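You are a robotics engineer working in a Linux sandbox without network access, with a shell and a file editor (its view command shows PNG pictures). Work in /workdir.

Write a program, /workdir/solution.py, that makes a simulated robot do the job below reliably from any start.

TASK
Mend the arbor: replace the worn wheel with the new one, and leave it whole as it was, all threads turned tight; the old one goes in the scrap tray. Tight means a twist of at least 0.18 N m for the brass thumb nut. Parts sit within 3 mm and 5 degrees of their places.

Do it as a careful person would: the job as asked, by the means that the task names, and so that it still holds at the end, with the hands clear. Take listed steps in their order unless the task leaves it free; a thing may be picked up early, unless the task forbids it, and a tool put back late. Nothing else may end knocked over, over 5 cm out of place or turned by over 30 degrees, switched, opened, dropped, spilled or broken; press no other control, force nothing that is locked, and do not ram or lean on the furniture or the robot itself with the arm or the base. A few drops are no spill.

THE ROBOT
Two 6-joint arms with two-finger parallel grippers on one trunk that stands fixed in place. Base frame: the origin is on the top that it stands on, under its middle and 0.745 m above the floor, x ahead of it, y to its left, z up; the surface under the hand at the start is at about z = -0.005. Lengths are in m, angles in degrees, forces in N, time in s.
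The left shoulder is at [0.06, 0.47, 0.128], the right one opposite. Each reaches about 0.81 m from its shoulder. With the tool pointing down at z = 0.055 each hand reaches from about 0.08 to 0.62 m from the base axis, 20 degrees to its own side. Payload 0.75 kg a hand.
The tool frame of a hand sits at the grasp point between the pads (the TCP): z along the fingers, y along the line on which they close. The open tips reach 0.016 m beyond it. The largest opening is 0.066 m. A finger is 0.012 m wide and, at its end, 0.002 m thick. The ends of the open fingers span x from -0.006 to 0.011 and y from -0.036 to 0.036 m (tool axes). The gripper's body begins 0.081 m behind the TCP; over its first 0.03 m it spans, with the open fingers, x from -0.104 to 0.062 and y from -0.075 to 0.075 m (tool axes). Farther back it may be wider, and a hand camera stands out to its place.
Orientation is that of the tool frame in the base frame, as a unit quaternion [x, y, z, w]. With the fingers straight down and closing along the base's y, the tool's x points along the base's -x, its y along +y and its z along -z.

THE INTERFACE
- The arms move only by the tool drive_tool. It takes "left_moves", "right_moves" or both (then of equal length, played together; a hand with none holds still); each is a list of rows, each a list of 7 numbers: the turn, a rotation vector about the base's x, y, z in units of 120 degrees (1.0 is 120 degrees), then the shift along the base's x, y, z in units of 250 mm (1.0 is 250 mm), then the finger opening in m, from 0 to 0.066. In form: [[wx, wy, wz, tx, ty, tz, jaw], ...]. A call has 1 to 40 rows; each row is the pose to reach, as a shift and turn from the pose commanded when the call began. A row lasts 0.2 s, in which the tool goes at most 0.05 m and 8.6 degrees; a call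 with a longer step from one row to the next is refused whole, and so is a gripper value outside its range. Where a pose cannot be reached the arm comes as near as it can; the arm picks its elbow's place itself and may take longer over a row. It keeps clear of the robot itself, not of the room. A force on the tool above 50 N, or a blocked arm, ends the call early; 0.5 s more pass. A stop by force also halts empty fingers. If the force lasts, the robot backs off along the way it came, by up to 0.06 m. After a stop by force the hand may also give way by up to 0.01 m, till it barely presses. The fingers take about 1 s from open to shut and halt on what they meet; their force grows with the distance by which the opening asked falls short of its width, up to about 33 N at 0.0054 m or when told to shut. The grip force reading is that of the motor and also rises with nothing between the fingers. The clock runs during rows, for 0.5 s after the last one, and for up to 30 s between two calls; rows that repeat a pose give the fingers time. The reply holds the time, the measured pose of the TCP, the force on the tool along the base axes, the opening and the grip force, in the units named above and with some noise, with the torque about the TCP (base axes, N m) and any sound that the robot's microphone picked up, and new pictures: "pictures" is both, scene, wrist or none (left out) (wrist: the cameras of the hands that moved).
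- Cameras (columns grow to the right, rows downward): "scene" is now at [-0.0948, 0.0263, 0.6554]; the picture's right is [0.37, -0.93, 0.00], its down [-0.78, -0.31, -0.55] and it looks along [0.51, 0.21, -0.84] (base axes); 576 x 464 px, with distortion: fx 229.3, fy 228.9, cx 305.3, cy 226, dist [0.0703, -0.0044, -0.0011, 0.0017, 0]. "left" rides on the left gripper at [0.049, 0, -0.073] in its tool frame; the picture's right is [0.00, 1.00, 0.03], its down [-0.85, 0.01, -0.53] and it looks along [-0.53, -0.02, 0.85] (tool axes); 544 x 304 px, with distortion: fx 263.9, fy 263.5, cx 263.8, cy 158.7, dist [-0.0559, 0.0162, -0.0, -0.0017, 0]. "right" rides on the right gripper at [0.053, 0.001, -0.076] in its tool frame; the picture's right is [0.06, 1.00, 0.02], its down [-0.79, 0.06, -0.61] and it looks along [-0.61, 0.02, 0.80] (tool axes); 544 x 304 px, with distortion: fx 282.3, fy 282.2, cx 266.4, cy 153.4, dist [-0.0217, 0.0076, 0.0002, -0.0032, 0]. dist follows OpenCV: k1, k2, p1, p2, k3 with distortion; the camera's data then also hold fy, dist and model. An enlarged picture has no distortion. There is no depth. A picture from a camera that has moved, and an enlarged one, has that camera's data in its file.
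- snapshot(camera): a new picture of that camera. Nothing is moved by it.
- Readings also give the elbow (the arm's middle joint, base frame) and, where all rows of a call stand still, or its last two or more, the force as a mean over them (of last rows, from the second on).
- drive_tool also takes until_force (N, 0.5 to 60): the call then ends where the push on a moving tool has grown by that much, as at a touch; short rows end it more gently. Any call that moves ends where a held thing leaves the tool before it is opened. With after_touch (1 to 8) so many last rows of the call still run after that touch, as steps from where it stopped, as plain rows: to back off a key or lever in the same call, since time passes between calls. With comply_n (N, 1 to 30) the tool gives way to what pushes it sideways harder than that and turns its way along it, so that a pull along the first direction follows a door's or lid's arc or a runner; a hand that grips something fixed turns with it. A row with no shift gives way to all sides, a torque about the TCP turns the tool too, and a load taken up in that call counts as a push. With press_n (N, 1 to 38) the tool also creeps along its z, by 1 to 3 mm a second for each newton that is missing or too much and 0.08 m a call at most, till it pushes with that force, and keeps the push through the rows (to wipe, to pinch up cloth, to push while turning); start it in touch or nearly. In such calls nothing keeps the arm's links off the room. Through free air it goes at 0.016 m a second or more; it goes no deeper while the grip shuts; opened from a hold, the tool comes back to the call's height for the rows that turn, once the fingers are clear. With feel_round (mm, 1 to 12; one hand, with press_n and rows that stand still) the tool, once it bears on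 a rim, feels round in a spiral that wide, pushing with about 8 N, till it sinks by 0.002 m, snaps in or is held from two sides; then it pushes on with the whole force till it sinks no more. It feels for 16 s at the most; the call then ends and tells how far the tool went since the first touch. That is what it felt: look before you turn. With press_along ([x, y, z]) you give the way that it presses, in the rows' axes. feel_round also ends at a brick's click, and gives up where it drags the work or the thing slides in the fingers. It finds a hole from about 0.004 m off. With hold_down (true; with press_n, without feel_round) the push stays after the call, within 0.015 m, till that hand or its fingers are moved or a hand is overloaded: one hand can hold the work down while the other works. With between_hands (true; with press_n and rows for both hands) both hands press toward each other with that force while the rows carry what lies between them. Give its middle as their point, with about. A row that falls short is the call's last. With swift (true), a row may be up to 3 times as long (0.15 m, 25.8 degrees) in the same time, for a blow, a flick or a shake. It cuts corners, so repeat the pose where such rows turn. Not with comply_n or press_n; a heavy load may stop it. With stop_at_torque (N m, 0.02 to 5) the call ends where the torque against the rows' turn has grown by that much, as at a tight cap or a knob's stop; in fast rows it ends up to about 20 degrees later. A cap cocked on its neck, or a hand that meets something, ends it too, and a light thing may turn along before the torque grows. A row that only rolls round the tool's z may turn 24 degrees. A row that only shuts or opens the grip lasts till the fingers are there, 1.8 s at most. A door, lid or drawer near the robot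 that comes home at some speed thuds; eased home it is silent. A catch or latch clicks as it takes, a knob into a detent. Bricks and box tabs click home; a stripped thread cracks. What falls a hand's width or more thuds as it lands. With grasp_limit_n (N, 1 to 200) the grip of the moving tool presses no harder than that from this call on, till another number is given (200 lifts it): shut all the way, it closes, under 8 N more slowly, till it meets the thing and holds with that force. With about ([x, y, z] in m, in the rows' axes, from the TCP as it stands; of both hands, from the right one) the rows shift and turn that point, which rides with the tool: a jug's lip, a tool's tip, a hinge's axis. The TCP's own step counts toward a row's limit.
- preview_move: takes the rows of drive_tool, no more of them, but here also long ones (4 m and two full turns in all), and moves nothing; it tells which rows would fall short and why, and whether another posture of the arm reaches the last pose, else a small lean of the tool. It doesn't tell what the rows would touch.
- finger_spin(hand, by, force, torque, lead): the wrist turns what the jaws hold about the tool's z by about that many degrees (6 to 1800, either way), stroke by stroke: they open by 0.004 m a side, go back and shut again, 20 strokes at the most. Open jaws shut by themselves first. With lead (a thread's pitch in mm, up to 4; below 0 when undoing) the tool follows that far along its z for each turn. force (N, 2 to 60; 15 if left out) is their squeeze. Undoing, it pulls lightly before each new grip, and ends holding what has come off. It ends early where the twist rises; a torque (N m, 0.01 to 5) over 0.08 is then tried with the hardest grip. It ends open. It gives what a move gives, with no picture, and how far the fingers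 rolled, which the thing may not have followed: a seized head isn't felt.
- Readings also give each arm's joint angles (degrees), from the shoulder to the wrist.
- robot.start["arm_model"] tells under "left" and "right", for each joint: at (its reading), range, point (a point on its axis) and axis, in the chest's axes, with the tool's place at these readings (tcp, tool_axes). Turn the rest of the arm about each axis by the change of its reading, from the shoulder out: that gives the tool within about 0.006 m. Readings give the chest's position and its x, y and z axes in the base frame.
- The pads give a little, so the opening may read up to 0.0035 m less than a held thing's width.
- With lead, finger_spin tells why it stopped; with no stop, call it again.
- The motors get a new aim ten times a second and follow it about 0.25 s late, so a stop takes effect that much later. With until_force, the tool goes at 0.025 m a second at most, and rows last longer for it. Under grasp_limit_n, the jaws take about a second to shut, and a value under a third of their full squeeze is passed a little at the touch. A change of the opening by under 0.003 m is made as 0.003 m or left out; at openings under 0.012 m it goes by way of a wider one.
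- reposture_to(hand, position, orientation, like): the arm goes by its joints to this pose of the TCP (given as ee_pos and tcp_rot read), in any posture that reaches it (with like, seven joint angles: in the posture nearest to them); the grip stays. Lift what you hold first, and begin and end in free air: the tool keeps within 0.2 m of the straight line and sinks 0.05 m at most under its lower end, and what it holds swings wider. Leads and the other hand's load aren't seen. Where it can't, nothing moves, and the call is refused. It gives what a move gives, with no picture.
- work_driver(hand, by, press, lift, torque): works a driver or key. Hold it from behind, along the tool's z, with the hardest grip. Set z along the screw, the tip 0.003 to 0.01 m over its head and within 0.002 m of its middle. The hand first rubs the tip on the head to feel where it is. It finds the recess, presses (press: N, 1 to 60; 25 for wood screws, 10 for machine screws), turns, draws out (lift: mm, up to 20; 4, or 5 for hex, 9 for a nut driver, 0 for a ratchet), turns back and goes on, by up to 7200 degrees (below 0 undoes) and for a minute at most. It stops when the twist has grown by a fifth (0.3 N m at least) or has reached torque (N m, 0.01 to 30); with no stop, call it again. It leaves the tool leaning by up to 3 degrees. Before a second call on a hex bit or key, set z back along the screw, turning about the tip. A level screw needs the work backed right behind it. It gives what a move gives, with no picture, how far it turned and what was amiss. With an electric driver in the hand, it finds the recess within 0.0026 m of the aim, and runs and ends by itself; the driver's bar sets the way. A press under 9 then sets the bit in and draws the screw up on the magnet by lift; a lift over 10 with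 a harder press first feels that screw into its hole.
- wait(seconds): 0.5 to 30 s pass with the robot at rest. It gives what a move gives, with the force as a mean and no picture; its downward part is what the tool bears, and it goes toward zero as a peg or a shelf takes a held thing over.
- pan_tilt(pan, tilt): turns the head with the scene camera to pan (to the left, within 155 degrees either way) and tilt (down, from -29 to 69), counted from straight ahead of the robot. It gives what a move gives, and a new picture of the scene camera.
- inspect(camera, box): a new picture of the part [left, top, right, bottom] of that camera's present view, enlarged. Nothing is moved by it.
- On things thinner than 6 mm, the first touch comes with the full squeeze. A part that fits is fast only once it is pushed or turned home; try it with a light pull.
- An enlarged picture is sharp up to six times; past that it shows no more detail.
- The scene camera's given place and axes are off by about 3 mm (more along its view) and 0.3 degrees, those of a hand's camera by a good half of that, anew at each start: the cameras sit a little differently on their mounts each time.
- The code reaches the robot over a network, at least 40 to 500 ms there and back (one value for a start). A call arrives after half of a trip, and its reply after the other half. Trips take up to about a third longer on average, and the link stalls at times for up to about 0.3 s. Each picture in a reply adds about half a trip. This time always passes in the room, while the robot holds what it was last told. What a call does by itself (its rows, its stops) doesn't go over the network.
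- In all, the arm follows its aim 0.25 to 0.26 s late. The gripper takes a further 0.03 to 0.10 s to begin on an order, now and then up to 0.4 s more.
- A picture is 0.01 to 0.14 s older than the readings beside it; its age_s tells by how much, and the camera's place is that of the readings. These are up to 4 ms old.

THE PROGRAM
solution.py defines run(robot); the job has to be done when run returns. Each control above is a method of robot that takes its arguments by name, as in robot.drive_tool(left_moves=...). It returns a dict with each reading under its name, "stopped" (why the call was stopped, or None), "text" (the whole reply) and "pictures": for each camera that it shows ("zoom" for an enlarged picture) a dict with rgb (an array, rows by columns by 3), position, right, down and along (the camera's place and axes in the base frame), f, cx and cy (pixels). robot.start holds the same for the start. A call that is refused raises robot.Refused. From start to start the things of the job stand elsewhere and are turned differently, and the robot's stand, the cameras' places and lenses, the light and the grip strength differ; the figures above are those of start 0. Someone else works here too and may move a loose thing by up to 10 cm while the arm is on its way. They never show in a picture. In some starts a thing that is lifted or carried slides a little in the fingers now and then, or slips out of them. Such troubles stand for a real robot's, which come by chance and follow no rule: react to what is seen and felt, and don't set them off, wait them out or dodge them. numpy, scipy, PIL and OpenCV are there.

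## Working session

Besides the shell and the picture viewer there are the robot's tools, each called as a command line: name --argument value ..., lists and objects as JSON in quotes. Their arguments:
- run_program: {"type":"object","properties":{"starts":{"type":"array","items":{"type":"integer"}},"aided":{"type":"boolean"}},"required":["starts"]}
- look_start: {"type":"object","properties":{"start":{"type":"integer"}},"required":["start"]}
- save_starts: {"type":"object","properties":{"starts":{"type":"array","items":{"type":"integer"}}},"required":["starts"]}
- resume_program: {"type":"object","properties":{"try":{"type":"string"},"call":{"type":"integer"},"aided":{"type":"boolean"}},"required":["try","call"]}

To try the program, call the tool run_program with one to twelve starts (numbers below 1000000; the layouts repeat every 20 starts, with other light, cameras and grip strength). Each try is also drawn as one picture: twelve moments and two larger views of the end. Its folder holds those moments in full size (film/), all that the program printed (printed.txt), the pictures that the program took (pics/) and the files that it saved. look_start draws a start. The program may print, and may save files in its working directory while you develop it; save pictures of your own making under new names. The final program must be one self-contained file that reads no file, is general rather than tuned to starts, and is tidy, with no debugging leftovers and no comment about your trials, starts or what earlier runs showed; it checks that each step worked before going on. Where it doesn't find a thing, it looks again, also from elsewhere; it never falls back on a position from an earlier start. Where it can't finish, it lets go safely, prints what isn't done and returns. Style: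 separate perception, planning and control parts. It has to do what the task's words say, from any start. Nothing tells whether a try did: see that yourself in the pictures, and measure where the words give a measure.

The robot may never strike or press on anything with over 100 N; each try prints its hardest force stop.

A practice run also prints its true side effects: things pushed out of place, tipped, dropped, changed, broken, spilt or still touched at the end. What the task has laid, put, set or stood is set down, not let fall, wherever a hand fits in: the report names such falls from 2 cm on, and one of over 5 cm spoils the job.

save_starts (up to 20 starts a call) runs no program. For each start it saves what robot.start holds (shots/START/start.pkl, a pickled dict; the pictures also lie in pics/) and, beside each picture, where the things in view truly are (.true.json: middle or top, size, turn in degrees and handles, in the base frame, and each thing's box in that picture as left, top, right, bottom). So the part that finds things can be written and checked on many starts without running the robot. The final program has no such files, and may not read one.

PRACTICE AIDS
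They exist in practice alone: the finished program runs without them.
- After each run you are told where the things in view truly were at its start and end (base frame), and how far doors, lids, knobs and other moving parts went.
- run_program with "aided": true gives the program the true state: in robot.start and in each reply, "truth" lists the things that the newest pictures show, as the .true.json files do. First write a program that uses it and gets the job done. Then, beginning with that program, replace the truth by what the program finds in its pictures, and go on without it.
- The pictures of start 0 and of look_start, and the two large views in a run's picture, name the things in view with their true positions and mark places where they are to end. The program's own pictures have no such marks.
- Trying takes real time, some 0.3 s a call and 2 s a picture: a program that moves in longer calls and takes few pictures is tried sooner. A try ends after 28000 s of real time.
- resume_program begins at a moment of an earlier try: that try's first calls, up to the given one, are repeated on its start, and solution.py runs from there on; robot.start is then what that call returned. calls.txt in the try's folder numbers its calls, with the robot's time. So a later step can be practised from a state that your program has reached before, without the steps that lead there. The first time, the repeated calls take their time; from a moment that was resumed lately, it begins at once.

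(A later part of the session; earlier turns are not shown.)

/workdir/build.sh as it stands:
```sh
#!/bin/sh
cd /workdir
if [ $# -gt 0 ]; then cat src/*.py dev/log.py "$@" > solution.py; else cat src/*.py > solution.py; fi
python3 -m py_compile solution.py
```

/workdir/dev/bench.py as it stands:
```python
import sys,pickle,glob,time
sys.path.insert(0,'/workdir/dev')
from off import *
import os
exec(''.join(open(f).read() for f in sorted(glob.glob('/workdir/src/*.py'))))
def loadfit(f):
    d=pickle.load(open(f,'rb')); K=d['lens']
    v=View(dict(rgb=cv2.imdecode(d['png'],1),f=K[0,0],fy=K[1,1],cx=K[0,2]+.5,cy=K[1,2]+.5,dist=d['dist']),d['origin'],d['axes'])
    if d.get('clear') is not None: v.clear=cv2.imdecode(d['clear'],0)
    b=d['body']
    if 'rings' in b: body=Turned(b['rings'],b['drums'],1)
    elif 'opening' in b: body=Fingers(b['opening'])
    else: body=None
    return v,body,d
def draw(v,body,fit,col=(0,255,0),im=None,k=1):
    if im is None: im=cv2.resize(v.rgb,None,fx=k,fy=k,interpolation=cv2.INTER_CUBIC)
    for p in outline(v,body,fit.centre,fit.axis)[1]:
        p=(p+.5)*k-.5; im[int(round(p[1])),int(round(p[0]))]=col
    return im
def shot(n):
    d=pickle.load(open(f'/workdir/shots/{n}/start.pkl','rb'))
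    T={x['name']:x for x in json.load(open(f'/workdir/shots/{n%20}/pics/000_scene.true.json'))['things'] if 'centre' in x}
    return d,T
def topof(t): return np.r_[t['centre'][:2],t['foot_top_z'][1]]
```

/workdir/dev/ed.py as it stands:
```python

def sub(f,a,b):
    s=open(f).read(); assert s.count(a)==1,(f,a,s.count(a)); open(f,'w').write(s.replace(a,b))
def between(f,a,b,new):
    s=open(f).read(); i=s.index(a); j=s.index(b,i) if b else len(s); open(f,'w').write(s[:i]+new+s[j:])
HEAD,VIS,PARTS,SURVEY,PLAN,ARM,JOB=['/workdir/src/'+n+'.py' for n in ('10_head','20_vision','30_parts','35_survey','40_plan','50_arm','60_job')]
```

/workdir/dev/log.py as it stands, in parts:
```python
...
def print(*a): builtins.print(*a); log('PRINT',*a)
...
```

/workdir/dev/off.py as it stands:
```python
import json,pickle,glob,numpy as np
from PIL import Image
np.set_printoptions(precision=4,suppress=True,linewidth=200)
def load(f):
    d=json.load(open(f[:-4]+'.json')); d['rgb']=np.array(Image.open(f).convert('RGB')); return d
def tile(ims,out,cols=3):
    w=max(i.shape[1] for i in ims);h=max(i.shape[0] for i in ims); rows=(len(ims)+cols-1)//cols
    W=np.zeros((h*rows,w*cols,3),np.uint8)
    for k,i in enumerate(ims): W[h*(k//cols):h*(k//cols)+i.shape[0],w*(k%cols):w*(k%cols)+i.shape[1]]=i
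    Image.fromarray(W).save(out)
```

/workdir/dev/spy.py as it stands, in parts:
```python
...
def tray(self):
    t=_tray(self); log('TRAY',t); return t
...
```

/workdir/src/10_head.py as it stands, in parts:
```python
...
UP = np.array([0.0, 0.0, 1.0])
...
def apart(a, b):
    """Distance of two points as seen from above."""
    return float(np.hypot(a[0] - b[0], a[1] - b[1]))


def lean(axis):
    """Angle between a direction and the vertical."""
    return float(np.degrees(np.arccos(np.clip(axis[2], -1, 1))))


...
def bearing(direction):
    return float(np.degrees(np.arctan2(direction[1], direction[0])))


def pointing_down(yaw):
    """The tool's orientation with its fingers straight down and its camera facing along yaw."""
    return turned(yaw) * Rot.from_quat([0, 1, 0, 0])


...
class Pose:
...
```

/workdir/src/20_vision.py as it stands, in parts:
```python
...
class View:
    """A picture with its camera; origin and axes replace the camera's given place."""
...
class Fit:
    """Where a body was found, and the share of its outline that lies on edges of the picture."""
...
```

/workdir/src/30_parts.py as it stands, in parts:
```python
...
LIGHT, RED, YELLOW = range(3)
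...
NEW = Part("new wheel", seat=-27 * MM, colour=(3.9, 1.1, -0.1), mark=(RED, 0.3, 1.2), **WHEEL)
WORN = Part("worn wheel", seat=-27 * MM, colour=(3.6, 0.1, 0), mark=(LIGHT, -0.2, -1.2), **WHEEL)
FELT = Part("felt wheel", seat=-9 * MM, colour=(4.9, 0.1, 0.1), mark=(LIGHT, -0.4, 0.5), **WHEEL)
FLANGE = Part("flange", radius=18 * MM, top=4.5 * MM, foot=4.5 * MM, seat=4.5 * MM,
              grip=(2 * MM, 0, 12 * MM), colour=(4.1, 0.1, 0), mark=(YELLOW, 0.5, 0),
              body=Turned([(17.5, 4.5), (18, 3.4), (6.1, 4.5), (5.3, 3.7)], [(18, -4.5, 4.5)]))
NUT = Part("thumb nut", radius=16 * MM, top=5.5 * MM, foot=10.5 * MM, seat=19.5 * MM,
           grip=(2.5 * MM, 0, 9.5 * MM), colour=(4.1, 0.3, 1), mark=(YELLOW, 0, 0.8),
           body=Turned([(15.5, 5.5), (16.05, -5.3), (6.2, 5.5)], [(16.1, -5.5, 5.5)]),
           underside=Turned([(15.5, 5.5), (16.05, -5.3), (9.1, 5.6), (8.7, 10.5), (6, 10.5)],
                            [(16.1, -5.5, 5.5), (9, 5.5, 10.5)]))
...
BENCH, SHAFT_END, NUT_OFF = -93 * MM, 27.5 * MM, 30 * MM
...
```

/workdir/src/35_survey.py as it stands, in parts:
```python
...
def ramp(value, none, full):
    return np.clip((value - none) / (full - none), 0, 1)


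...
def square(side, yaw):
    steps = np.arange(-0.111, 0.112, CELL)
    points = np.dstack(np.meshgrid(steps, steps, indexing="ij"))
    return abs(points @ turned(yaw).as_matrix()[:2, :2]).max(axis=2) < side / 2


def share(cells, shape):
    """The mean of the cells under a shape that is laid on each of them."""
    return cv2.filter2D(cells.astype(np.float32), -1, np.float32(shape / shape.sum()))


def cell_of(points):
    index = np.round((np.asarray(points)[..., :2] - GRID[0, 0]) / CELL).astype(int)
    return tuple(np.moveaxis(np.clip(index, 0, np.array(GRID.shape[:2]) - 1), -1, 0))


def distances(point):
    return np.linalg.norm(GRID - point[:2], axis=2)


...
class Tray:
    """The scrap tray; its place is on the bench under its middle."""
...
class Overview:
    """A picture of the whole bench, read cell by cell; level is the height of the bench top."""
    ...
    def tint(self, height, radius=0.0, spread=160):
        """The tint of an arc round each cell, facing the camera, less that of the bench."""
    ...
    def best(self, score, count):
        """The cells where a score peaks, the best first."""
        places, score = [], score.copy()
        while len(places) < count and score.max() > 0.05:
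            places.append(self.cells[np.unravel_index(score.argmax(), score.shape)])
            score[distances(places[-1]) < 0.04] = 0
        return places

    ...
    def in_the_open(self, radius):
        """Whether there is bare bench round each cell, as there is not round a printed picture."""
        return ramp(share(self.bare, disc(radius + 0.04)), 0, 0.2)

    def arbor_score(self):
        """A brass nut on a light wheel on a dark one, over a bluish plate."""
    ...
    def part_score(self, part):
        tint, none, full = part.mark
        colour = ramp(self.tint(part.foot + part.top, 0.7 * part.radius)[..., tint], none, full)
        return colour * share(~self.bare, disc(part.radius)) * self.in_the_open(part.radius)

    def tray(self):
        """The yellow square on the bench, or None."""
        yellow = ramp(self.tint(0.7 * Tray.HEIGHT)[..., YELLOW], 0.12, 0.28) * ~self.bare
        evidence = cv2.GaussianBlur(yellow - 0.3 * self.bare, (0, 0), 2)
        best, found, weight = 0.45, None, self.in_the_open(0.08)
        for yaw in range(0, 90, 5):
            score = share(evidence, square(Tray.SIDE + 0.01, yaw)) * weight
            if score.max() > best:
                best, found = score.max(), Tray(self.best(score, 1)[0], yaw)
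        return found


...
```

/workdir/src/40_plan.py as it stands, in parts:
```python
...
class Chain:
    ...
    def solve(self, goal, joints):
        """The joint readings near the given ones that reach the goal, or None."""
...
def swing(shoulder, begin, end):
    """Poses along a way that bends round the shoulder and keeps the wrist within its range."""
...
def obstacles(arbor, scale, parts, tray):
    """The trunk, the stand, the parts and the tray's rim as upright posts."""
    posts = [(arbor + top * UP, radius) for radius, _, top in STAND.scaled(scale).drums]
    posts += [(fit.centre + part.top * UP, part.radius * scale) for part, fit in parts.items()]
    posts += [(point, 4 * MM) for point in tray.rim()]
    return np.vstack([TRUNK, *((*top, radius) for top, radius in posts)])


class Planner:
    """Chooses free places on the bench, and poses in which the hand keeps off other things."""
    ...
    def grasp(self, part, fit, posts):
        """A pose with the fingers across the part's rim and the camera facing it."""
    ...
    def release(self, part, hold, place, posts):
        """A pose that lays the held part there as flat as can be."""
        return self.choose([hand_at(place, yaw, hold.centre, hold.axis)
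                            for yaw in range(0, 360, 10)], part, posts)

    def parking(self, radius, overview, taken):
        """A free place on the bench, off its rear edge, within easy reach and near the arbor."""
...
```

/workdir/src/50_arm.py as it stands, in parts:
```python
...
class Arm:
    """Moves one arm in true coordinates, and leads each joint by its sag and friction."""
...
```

```bash
cd /workdir && cat > /tmp/tr.py <<'E'
exec(open('/workdir/dev/bench.py').read())
ims=[]
for n in '226','263':
    v=View(load(f'runs/029_start2004/pics/{n}_scene.png')); ov=Overview(v,-0.007)
    y=ov.tint(0.7*Tray.HEIGHT)[...,YELLOW]
    yellow=ramp(y,0.12,0.28)*~ov.bare
    ev=cv2.GaussianBlur(yellow-0.3*ov.bare,(0,0),2); w=ov.in_the_open(0.08)
    sc=np.max([share(ev,square(0.12,a))*w for a in range(0,90,5)],0); c=cell_of([0.236,0.302])
    print(n,sc.max(),sc[c],w[c],ov.best(sc,3),[sc[cell_of(p)] for p in ov.best(sc,3)])
    g=lambda a: np.dstack([np.uint8(np.clip(a,0,1)*255)[::-1,::-1]]*3)
    ims+=[cv2.resize(v.rgb[160:310,150:378],(380,250),interpolation=cv2.INTER_CUBIC),g(y),g(yellow*0.7+0.3*~ov.bare)]
tile(ims,'/tmp/o.png',3)
E
python3 /tmp/tr.py
```

```text
226 0.5860938 0.58127266 1.0 [array([ 0.24 ,  0.3  , -0.007]), array([ 0.249,  0.339, -0.007]), array([ 0.201,  0.309, -0.007])] [np.float32(0.5860938), np.float32(0.3905411), np.float32(0.37268138)]
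263 0.38815644 0.3825992 1.0 [array([ 0.24 ,  0.3  , -0.007]), array([ 0.249,  0.339, -0.007]), array([ 0.279,  0.309, -0.007])] [np.float32(0.38815644), np.float32(0.22484063), np.float32(0.22204688)]
```

View /tmp/o.png

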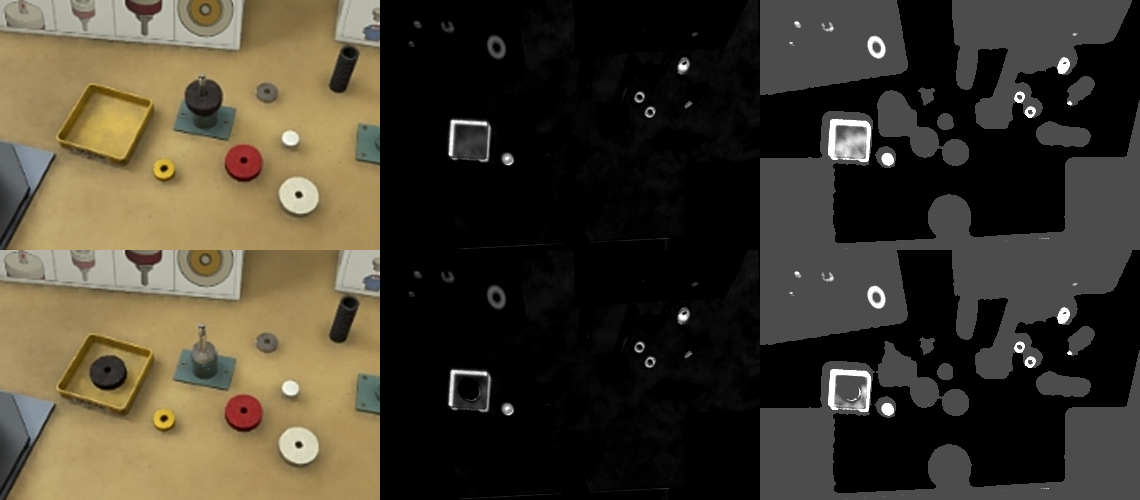

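```bash
cd /workdir && cat > /tmp/tr2.py <<'E'
exec(open('/workdir/dev/bench.py').read())
import re
from multiprocessing import Pool
cv2.setNumThreads(1)
TR={n:shot(n)[1] for n in range(20)}
files=[]
for r in sorted(glob.glob('runs/0[12]*_start*')):
    if int(r[5:8])<19: continue
    fs=sorted(glob.glob(r+'/pics/*_scene.png'),key=lambda f:int(os.path.basename(f).split('_')[0]))
    if len(fs)>9: files+=[(f,int(r.split('start')[1])) for f in [fs[1]]+fs[8:13]]
files+=[(f'shots/{n}/pics/000_scene.png',n) for n in range(60)]
def one(a):
    f,n=a; T=TR[n%20]; level=T['new wheel']['foot_top_z'][0]
    tt=[x for x in json.load(open(f'/workdir/shots/{n%20}/pics/000_scene.true.json'))['things'] if x['name']=='scrap tray'][0]
    true=np.array(tt.get('top',tt.get('centre')))
    ov=Overview(View(load(f)),level)
    yellow=ramp(ov.tint(0.7*Tray.HEIGHT)[...,YELLOW],0.12,0.28)*~ov.bare
    ev=cv2.GaussianBlur(yellow-0.3*ov.bare,(0,0),2); w=ov.in_the_open(0.08); d=distances(true); out=[]
    for inner in 0,0.06,0.075,0.085:
        all_=np.array([share(ev,square(0.12,a)&~square(inner,a))*w for a in range(0,90,5)]); sc=all_.max(0)
        near=np.where(d<0.04,sc,-1); c=np.unravel_index(near.argmax(),near.shape)
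        out.append((near.max(),np.where(d>0.11,sc,-1).max(),d[c]*1000,abs((5*all_[:,c[0],c[1]].argmax()-tt['yaw']+45)%90-45)))
    return out
print(len(files))
with Pool(2) as p: R=np.array(p.map(one,files,8))
pickle.dump((files,R),open('/tmp/tr2.pkl','wb'))
np.set_printoptions(precision=2)
for k,inner in enumerate((0,0.06,0.075,0.085)):
    print(inner,'true',np.percentile(R[:,k,0],[0,1,2,5,10,50]),'false',np.percentile(R[:,k,1],[50,90,99,100]),'err',np.percentile(R[:,k,2],[50,90,99,100]),'yaw',np.percentile(R[:,k,3],[50,90,99,100]))
for i in np.argsort(R[:,2,0])[:12]: print(files[i][0],R[i,:,0],R[i,:,1],R[i,:,2])
E
time timeout 560 python3 /tmp/tr2.py
```

```text
367
0 true [0.08 0.18 0.31 0.51 0.62 0.87] false [0.19 0.26 0.31 0.35] err [ 5.1  11.31 14.82 38.9 ] yaw [ 1.  2.  7. 24.]
0.06 true [0.07 0.21 0.32 0.59 0.72 0.86] false [0.18 0.23 0.31 0.33] err [ 5.1  11.05 18.8  39.92] yaw [ 1.   2.  17.4 38. ]
0.075 true [0.07 0.23 0.32 0.61 0.69 0.84] false [0.18 0.23 0.31 0.33] err [ 5.   11.19 19.73 38.08] yaw [ 1.    2.   30.02 41.  ]
0.085 true [0.06 0.22 0.31 0.57 0.62 0.8 ] false [0.18 0.23 0.3  0.33] err [ 5.   11.31 21.06 37.48] yaw [ 1.   4.  30.7 42. ]
runs/026_start119/pics/255_scene.png [0.09 0.07 0.07 0.06] [0.11 0.13 0.13 0.13] [38.9  39.92 38.08 37.48]
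runs/025_start114/pics/251_scene.png [0.08 0.09 0.09 0.09] [0.17 0.15 0.14 0.14] [19.1  23.02 25.96 25.32]
runs/027_start134/pics/227_scene.png [0.13 0.16 0.18 0.18] [0.15 0.13 0.13 0.13] [4.47 5.66 5.66 4.12]
runs/026_start119/pics/292_scene.png [0.18 0.21 0.2  0.19] [0.18 0.17 0.16 0.16] [17.69  9.22 12.17 15.81]
runs/027_start130/pics/265_scene.png [0.28 0.24 0.24 0.24] [0.14 0.12 0.12 0.12] [16.55 33.24 33.24 35.38]
runs/026_start117/pics/218_scene.png [0.16 0.22 0.24 0.26] [0.17 0.16 0.16 0.16] [ 8.06  9.9   9.9  12.21]
runs/026_start120/pics/225_scene.png [0.27 0.29 0.28 0.26] [0.22 0.19 0.18 0.17] [10.2  17.46 18.87 18.87]
runs/025_start115/pics/293_scene.png [0.38 0.33 0.31 0.3 ] [0.21 0.2  0.22 0.22] [ 8.25 21.4  21.4  27.59]
runs/025_start112/pics/231_scene.png [0.26 0.31 0.33 0.33] [0.19 0.17 0.18 0.19] [7.28 2.24 2.83 2.83]
runs/027_start130/pics/188_scene.png [0.63 0.51 0.43 0.38] [0.2  0.2  0.2  0.19] [12.17  9.06  1.    3.16]
runs/026_start121/pics/225_scene.png [0.46 0.44 0.44 0.43] [0.21 0.17 0.16 0.15] [8.94 2.83 4.12 4.12]
runs/027_start124/pics/206_scene.png [0.68 0.58 0.52 0.45] [0.31 0.24 0.23 0.22] [12.81 13.93 13.93 16.12]
real	1m20.357s
user	2m34.701s
sys	0m2.471s
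```

```bash
cd /workdir && python3 - <<'E'
exec(open('/workdir/dev/bench.py').read())
files,R=pickle.load(open('/tmp/tr2.pkl','rb'))
np.set_printoptions(precision=2)
for i,(f,n) in enumerate(files):
    if n==2004: print(f,R[i,:,0],R[i,:,1])
idx=np.argsort(R[:,2,0])[:20]
ims=[]
for i in idx:
    im=cv2.resize(load(files[i][0])['rgb'][100:340,100:400],(250,200),interpolation=cv2.INTER_AREA)
    cv2.putText(im,'%.2f'%R[i,2,0],(3,190),0,0.6,(0,255,0),2); ims.append(im)
tile(ims,'/tmp/o.png',5)
E
```

```text
runs/029_start2004/pics/001_scene.png [0.69 0.7  0.73 0.74] [0.15 0.14 0.16 0.16]
runs/029_start2004/pics/226_scene.png [0.59 0.62 0.66 0.69] [0.14 0.13 0.14 0.16]
runs/029_start2004/pics/263_scene.png [0.39 0.51 0.58 0.63] [0.15 0.13 0.13 0.16]
runs/029_start2004/pics/264_scene.png [0.39 0.5  0.58 0.63] [0.14 0.13 0.13 0.13]
runs/029_start2004/pics/265_scene.png [0.4  0.52 0.59 0.64] [0.16 0.14 0.15 0.17]
runs/029_start2004/pics/269_scene.png [0.39 0.5  0.58 0.63] [0.15 0.13 0.13 0.15]
```

View /tmp/o.png

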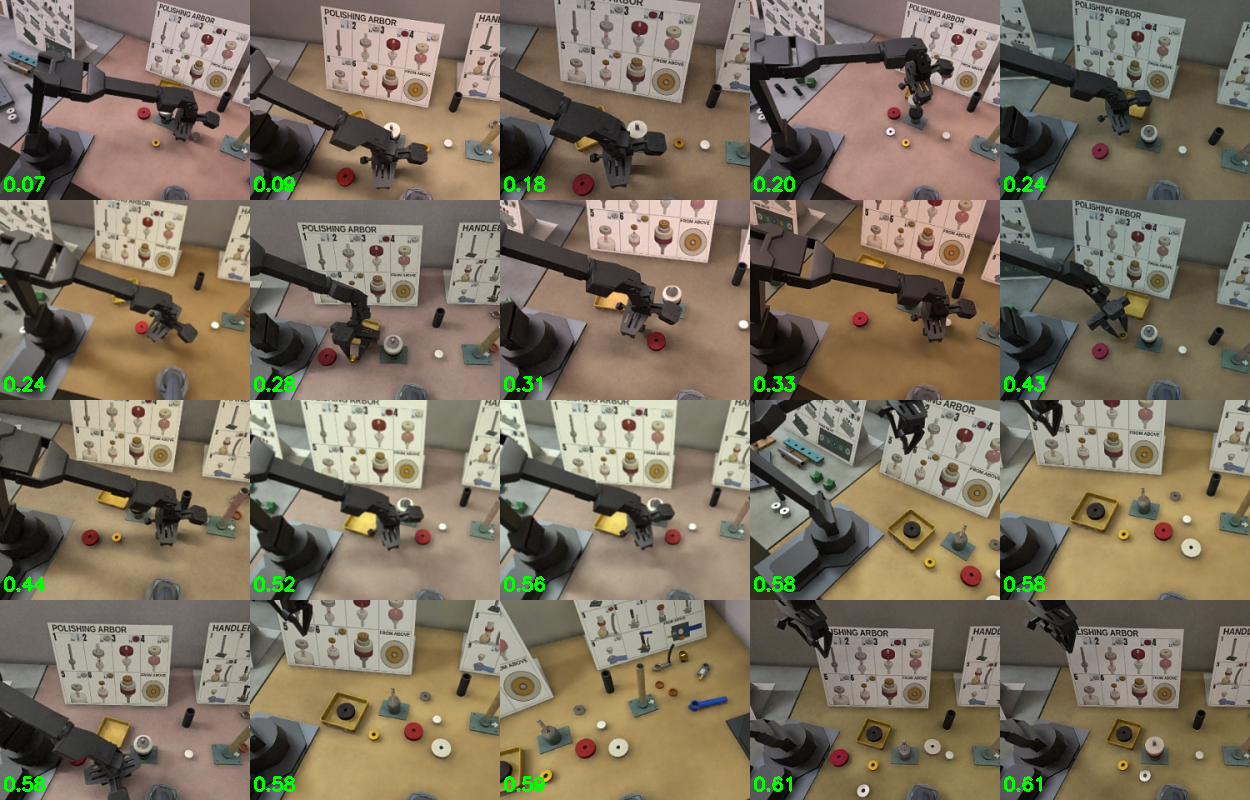

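```bash
cd /workdir && python3 - <<'E'
exec(open('dev/ed.py').read())
sub(SURVEY,'"""The yellow square on the bench, or None."""','"""The square of yellow walls on the bench, whatever lies within them, or None."""')
sub(SURVEY,"best, found, weight = 0.45, None","best, found, weight = 0.4, None")
sub(SURVEY,'''            score = share(evidence, square(Tray.SIDE + 0.01, yaw)) * weight
''','''            walls = square(Tray.SIDE + 0.01, yaw) & ~square(Tray.SIDE - 0.03, yaw)
            score = share(evidence, walls) * weight
''')
E
./build.sh
```

```text
(no output)
```

save_starts --starts '[500,501,502,503,504,505,506,507,508,509,510,511,512,513,514,515,516,517,518,519]'

```text
shots/500: start.pkl, pics/000_scene.true.json, pics/000_right.true.json, pics/000_left.true.json
shots/501: start.pkl, pics/000_scene.true.json, pics/000_right.true.json, pics/000_left.true.json
shots/502: start.pkl, pics/000_scene.true.json, pics/000_right.true.json, pics/000_left.true.json
shots/503: start.pkl, pics/000_scene.true.json, pics/000_right.true.json, pics/000_left.true.json
shots/504: start.pkl, pics/000_scene.true.json, pics/000_right.true.json, pics/000_left.true.json
shots/505: start.pkl, pics/000_scene.true.json, pics/000_right.true.json, pics/000_left.true.json
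shots/506: start.pkl, pics/000_scene.true.json, pics/000_right.true.json, pics/000_left.true.json
shots/507: start.pkl, pics/000_scene.true.json, pics/000_right.true.json, pics/000_left.true.json
shots/508: start.pkl, pics/000_scene.true.json, pics/000_right.true.json, pics/000_left.true.json
shots/509: start.pkl, pics/000_scene.true.json, pics/000_right.true.json, pics/000_left.true.json
shots/510: start.pkl, pics/000_scene.true.json, pics/000_right.true.json, pics/000_left.true.json
shots/511: start.pkl, pics/000_scene.true.json, pics/000_right.true.json, pics/000_left.true.json
shots/512: start.pkl, pics/000_scene.true.json, pics/000_right.true.json, pics/000_left.true.json
shots/513: start.pkl, pics/000_scene.true.json, pics/000_right.true.json, pics/000_left.true.json
shots/514: start.pkl, pics/000_scene.true.json, pics/000_right.true.json, pics/000_left.true.json
shots/515: start.pkl, pics/000_scene.true.json, pics/000_right.true.json, pics/000_left.true.json
shots/516: start.pkl, pics/000_scene.true.json, pics/000_right.true.json, pics/000_left.true.json
shots/517: start.pkl, pics/000_scene.true.json, pics/000_right.true.json, pics/000_left.true.json
shots/518: start.pkl, pics/000_scene.true.json, pics/000_right.true.json, pics/000_left.true.json
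shots/519: start.pkl, pics/000_scene.true.json, pics/000_right.true.json, pics/000_left.true.json
```

save_starts --starts '[520,521,522,523,524,525,526,527,528,529,530,531,532,533,534,535,536,537,538,539]'

```text
shots/520: start.pkl, pics/000_scene.true.json, pics/000_right.true.json, pics/000_left.true.json
shots/521: start.pkl, pics/000_scene.true.json, pics/000_right.true.json, pics/000_left.true.json
shots/522: start.pkl, pics/000_scene.true.json, pics/000_right.true.json, pics/000_left.true.json
shots/523: start.pkl, pics/000_scene.true.json, pics/000_right.true.json, pics/000_left.true.json
shots/524: start.pkl, pics/000_scene.true.json, pics/000_right.true.json, pics/000_left.true.json
shots/525: start.pkl, pics/000_scene.true.json, pics/000_right.true.json, pics/000_left.true.json
shots/526: start.pkl, pics/000_scene.true.json, pics/000_right.true.json, pics/000_left.true.json
shots/527: start.pkl, pics/000_scene.true.json, pics/000_right.true.json, pics/000_left.true.json
shots/528: start.pkl, pics/000_scene.true.json, pics/000_right.true.json, pics/000_left.true.json
shots/529: start.pkl, pics/000_scene.true.json, pics/000_right.true.json, pics/000_left.true.json
shots/530: start.pkl, pics/000_scene.true.json, pics/000_right.true.json, pics/000_left.true.json
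shots/531: start.pkl, pics/000_scene.true.json, pics/000_right.true.json, pics/000_left.true.json
shots/532: start.pkl, pics/000_scene.true.json, pics/000_right.true.json, pics/000_left.true.json
shots/533: start.pkl, pics/000_scene.true.json, pics/000_right.true.json, pics/000_left.true.json
shots/534: start.pkl, pics/000_scene.true.json, pics/000_right.true.json, pics/000_left.true.json
shots/535: start.pkl, pics/000_scene.true.json, pics/000_right.true.json, pics/000_left.true.json
shots/536: start.pkl, pics/000_scene.true.json, pics/000_right.true.json, pics/000_left.true.json
shots/537: start.pkl, pics/000_scene.true.json, pics/000_right.true.json, pics/000_left.true.json
shots/538: start.pkl, pics/000_scene.true.json, pics/000_right.true.json, pics/000_left.true.json
shots/539: start.pkl, pics/000_scene.true.json, pics/000_right.true.json, pics/000_left.true.json
```

save_starts --starts '[540,541,542,543,544,545,546,547,548,549,550,551,552,553,554,555,556,557,558,559]'

```text
shots/540: start.pkl, pics/000_scene.true.json, pics/000_right.true.json, pics/000_left.true.json
shots/541: start.pkl, pics/000_scene.true.json, pics/000_right.true.json, pics/000_left.true.json
shots/542: start.pkl, pics/000_scene.true.json, pics/000_right.true.json, pics/000_left.true.json
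shots/543: start.pkl, pics/000_scene.true.json, pics/000_right.true.json, pics/000_left.true.json
shots/544: start.pkl, pics/000_scene.true.json, pics/000_right.true.json, pics/000_left.true.json
shots/545: start.pkl, pics/000_scene.true.json, pics/000_right.true.json, pics/000_left.true.json
shots/546: start.pkl, pics/000_scene.true.json, pics/000_right.true.json, pics/000_left.true.json
shots/547: start.pkl, pics/000_scene.true.json, pics/000_right.true.json, pics/000_left.true.json
shots/548: start.pkl, pics/000_scene.true.json, pics/000_right.true.json, pics/000_left.true.json
shots/549: start.pkl, pics/000_scene.true.json, pics/000_right.true.json, pics/000_left.true.json
shots/550: start.pkl, pics/000_scene.true.json, pics/000_right.true.json, pics/000_left.true.json
shots/551: start.pkl, pics/000_scene.true.json, pics/000_right.true.json, pics/000_left.true.json
shots/552: start.pkl, pics/000_scene.true.json, pics/000_right.true.json, pics/000_left.true.json
shots/553: start.pkl, pics/000_scene.true.json, pics/000_right.true.json, pics/000_left.true.json
shots/554: start.pkl, pics/000_scene.true.json, pics/000_right.true.json, pics/000_left.true.json
shots/555: start.pkl, pics/000_scene.true.json, pics/000_right.true.json, pics/000_left.true.json
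shots/556: start.pkl, pics/000_scene.true.json, pics/000_right.true.json, pics/000_left.true.json
shots/557: start.pkl, pics/000_scene.true.json, pics/000_right.true.json, pics/000_left.true.json
shots/558: start.pkl, pics/000_scene.true.json, pics/000_right.true.json, pics/000_left.true.json
shots/559: start.pkl, pics/000_scene.true.json, pics/000_right.true.json, pics/000_left.true.json
```

```bash
cd /workdir && cat > /tmp/sv.py <<'E'
exec(open('/workdir/dev/bench.py').read())
from multiprocessing import Pool
cv2.setNumThreads(1)
class R: pass
def rank(ov,sc,true,n):
    b=ov.best(sc,n); k=[i for i,p in enumerate(b) if apart(p,true)<0.022]
    return (k[0],sc[cell_of(b[k[0]])],apart(b[k[0]],true)*1000) if k else (9,0,99)
def one(n):
    d,T=shot(n); r=R(); r.start=d; arm=Arm(r,'left')
    arbor=topof(T['felt wheel']); new=np.array(T['new wheel']['centre']); level=T['new wheel']['foot_top_z'][0]
    tt=[x for x in json.load(open(f'/workdir/shots/{n}/pics/000_scene.true.json'))['things'] if x['name']=='scrap tray'][0]
    true=np.array(tt.get('top',tt.get('centre')))
    ov=Overview(View(d['pictures']['scene']),-0.005); tray=ov.tray(); s=(level-arbor[2])/BENCH
    ev=cv2.GaussianBlur(ramp(ov.tint(0.7*Tray.HEIGHT)[...,YELLOW],0.12,0.28)*~ov.bare-0.3*ov.bare,(0,0),2)
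    ts=(share(ev,square(0.12,tray.yaw)&~square(0.08,tray.yaw))*ov.in_the_open(0.08)).max() if tray else 0
    ok=1
    try:
        P=Planner(arm,ov,arbor,((new,NEW.radius),(tray.place,0.08)))
        over=Pose(arbor+0.078*UP,pointing_down(bearing(arbor-arm.chain.shoulder)))
        for st in swing(arm.chain.shoulder,arm.pose,over): arm.joints=arm.chain.solve(st,arm.joints)
        seen={p:Fit(arbor+p.seat*s*UP) for p in (NUT,FLANGE,FELT,WORN)}; seen[NEW]=Fit(new)
        for part in NUT,FLANGE,FELT,WORN:
            seen.pop(part); posts=obstacles(arbor,s,seen,tray)
            spot=P.parking(part.radius,ov,[f.centre for f in seen.values()]) if part is not WORN else tray.place
            spot=np.r_[spot[:2],level]
            P.release(part,Fit(np.array(part.grip),-UP),spot+part.foot*UP,posts); seen[part]=Fit(spot+part.foot*UP)
        for part in NEW,FELT,FLANGE,NUT:
            f=seen.pop(part); g=P.grasp(part,f,obstacles(arbor,s,seen,tray)); seen[part]=Fit(arbor+part.seat*s*UP)
            if lean(-g.turn.apply(UP))>1: ok=0.5
    except Trouble: ok=0
    return n,*rank(ov,ov.arbor_score(),arbor,3),*rank(ov,ov.part_score(NEW),new,4),ts,apart(tray.place,true)*1000,ok
with Pool(2) as p: A=np.array(p.map(one,[*range(60),*range(500,560)]))
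np.set_printoptions(precision=2)
print('n | arbor rank score err | new rank score err | tray score err | plan')
print('min',A.min(0)); print('med',np.median(A,0)); print('max',A.max(0))
for c in 2,5,7: print(A[np.argsort(A[:,c])[:3]])
print(A[A[:,9]<1])
E
time timeout 560 python3 /tmp/sv.py
```

```text
n | arbor rank score err | new rank score err | tray score err | plan
min [0.   0.   0.62 0.   0.   0.49 0.   0.56 0.   1.  ]
med [279.5    0.     1.08   4.47   0.     0.69   8.54   0.85   5.39   1.  ]
max [559.     0.     1.2   10.82   0.     0.92  20.02   0.96  12.65   1.  ]
[[547.     0.     0.62   3.16   0.     0.65   7.81   0.93   3.16   1.  ]
 [ 23.     0.     0.69   5.1    0.     0.64   9.85   0.87   4.12   1.  ]
 [ 54.     0.     0.7    5.66   0.     0.66   7.21   0.82   8.6    1.  ]]
[[10.    0.    0.97  2.83  0.    0.49 10.2   0.69  5.83  1.  ]
 [29.    0.    1.1   1.    0.    0.52 15.62  0.86  2.24  1.  ]
 [32.    0.    0.95  6.4   0.    0.53 12.21  0.72  5.39  1.  ]]
[[510.     0.     0.94   4.12   0.     0.74   8.6    0.56   4.     1.  ]
 [530.     0.     1.08   4.47   0.     0.83  10.63   0.58   3.16   1.  ]
 [ 28.     0.     0.95   5.39   0.     0.74  14.87   0.62   0.     1.  ]]
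[]
real	0m57.344s
user	1m50.468s
sys	0m1.778s
```

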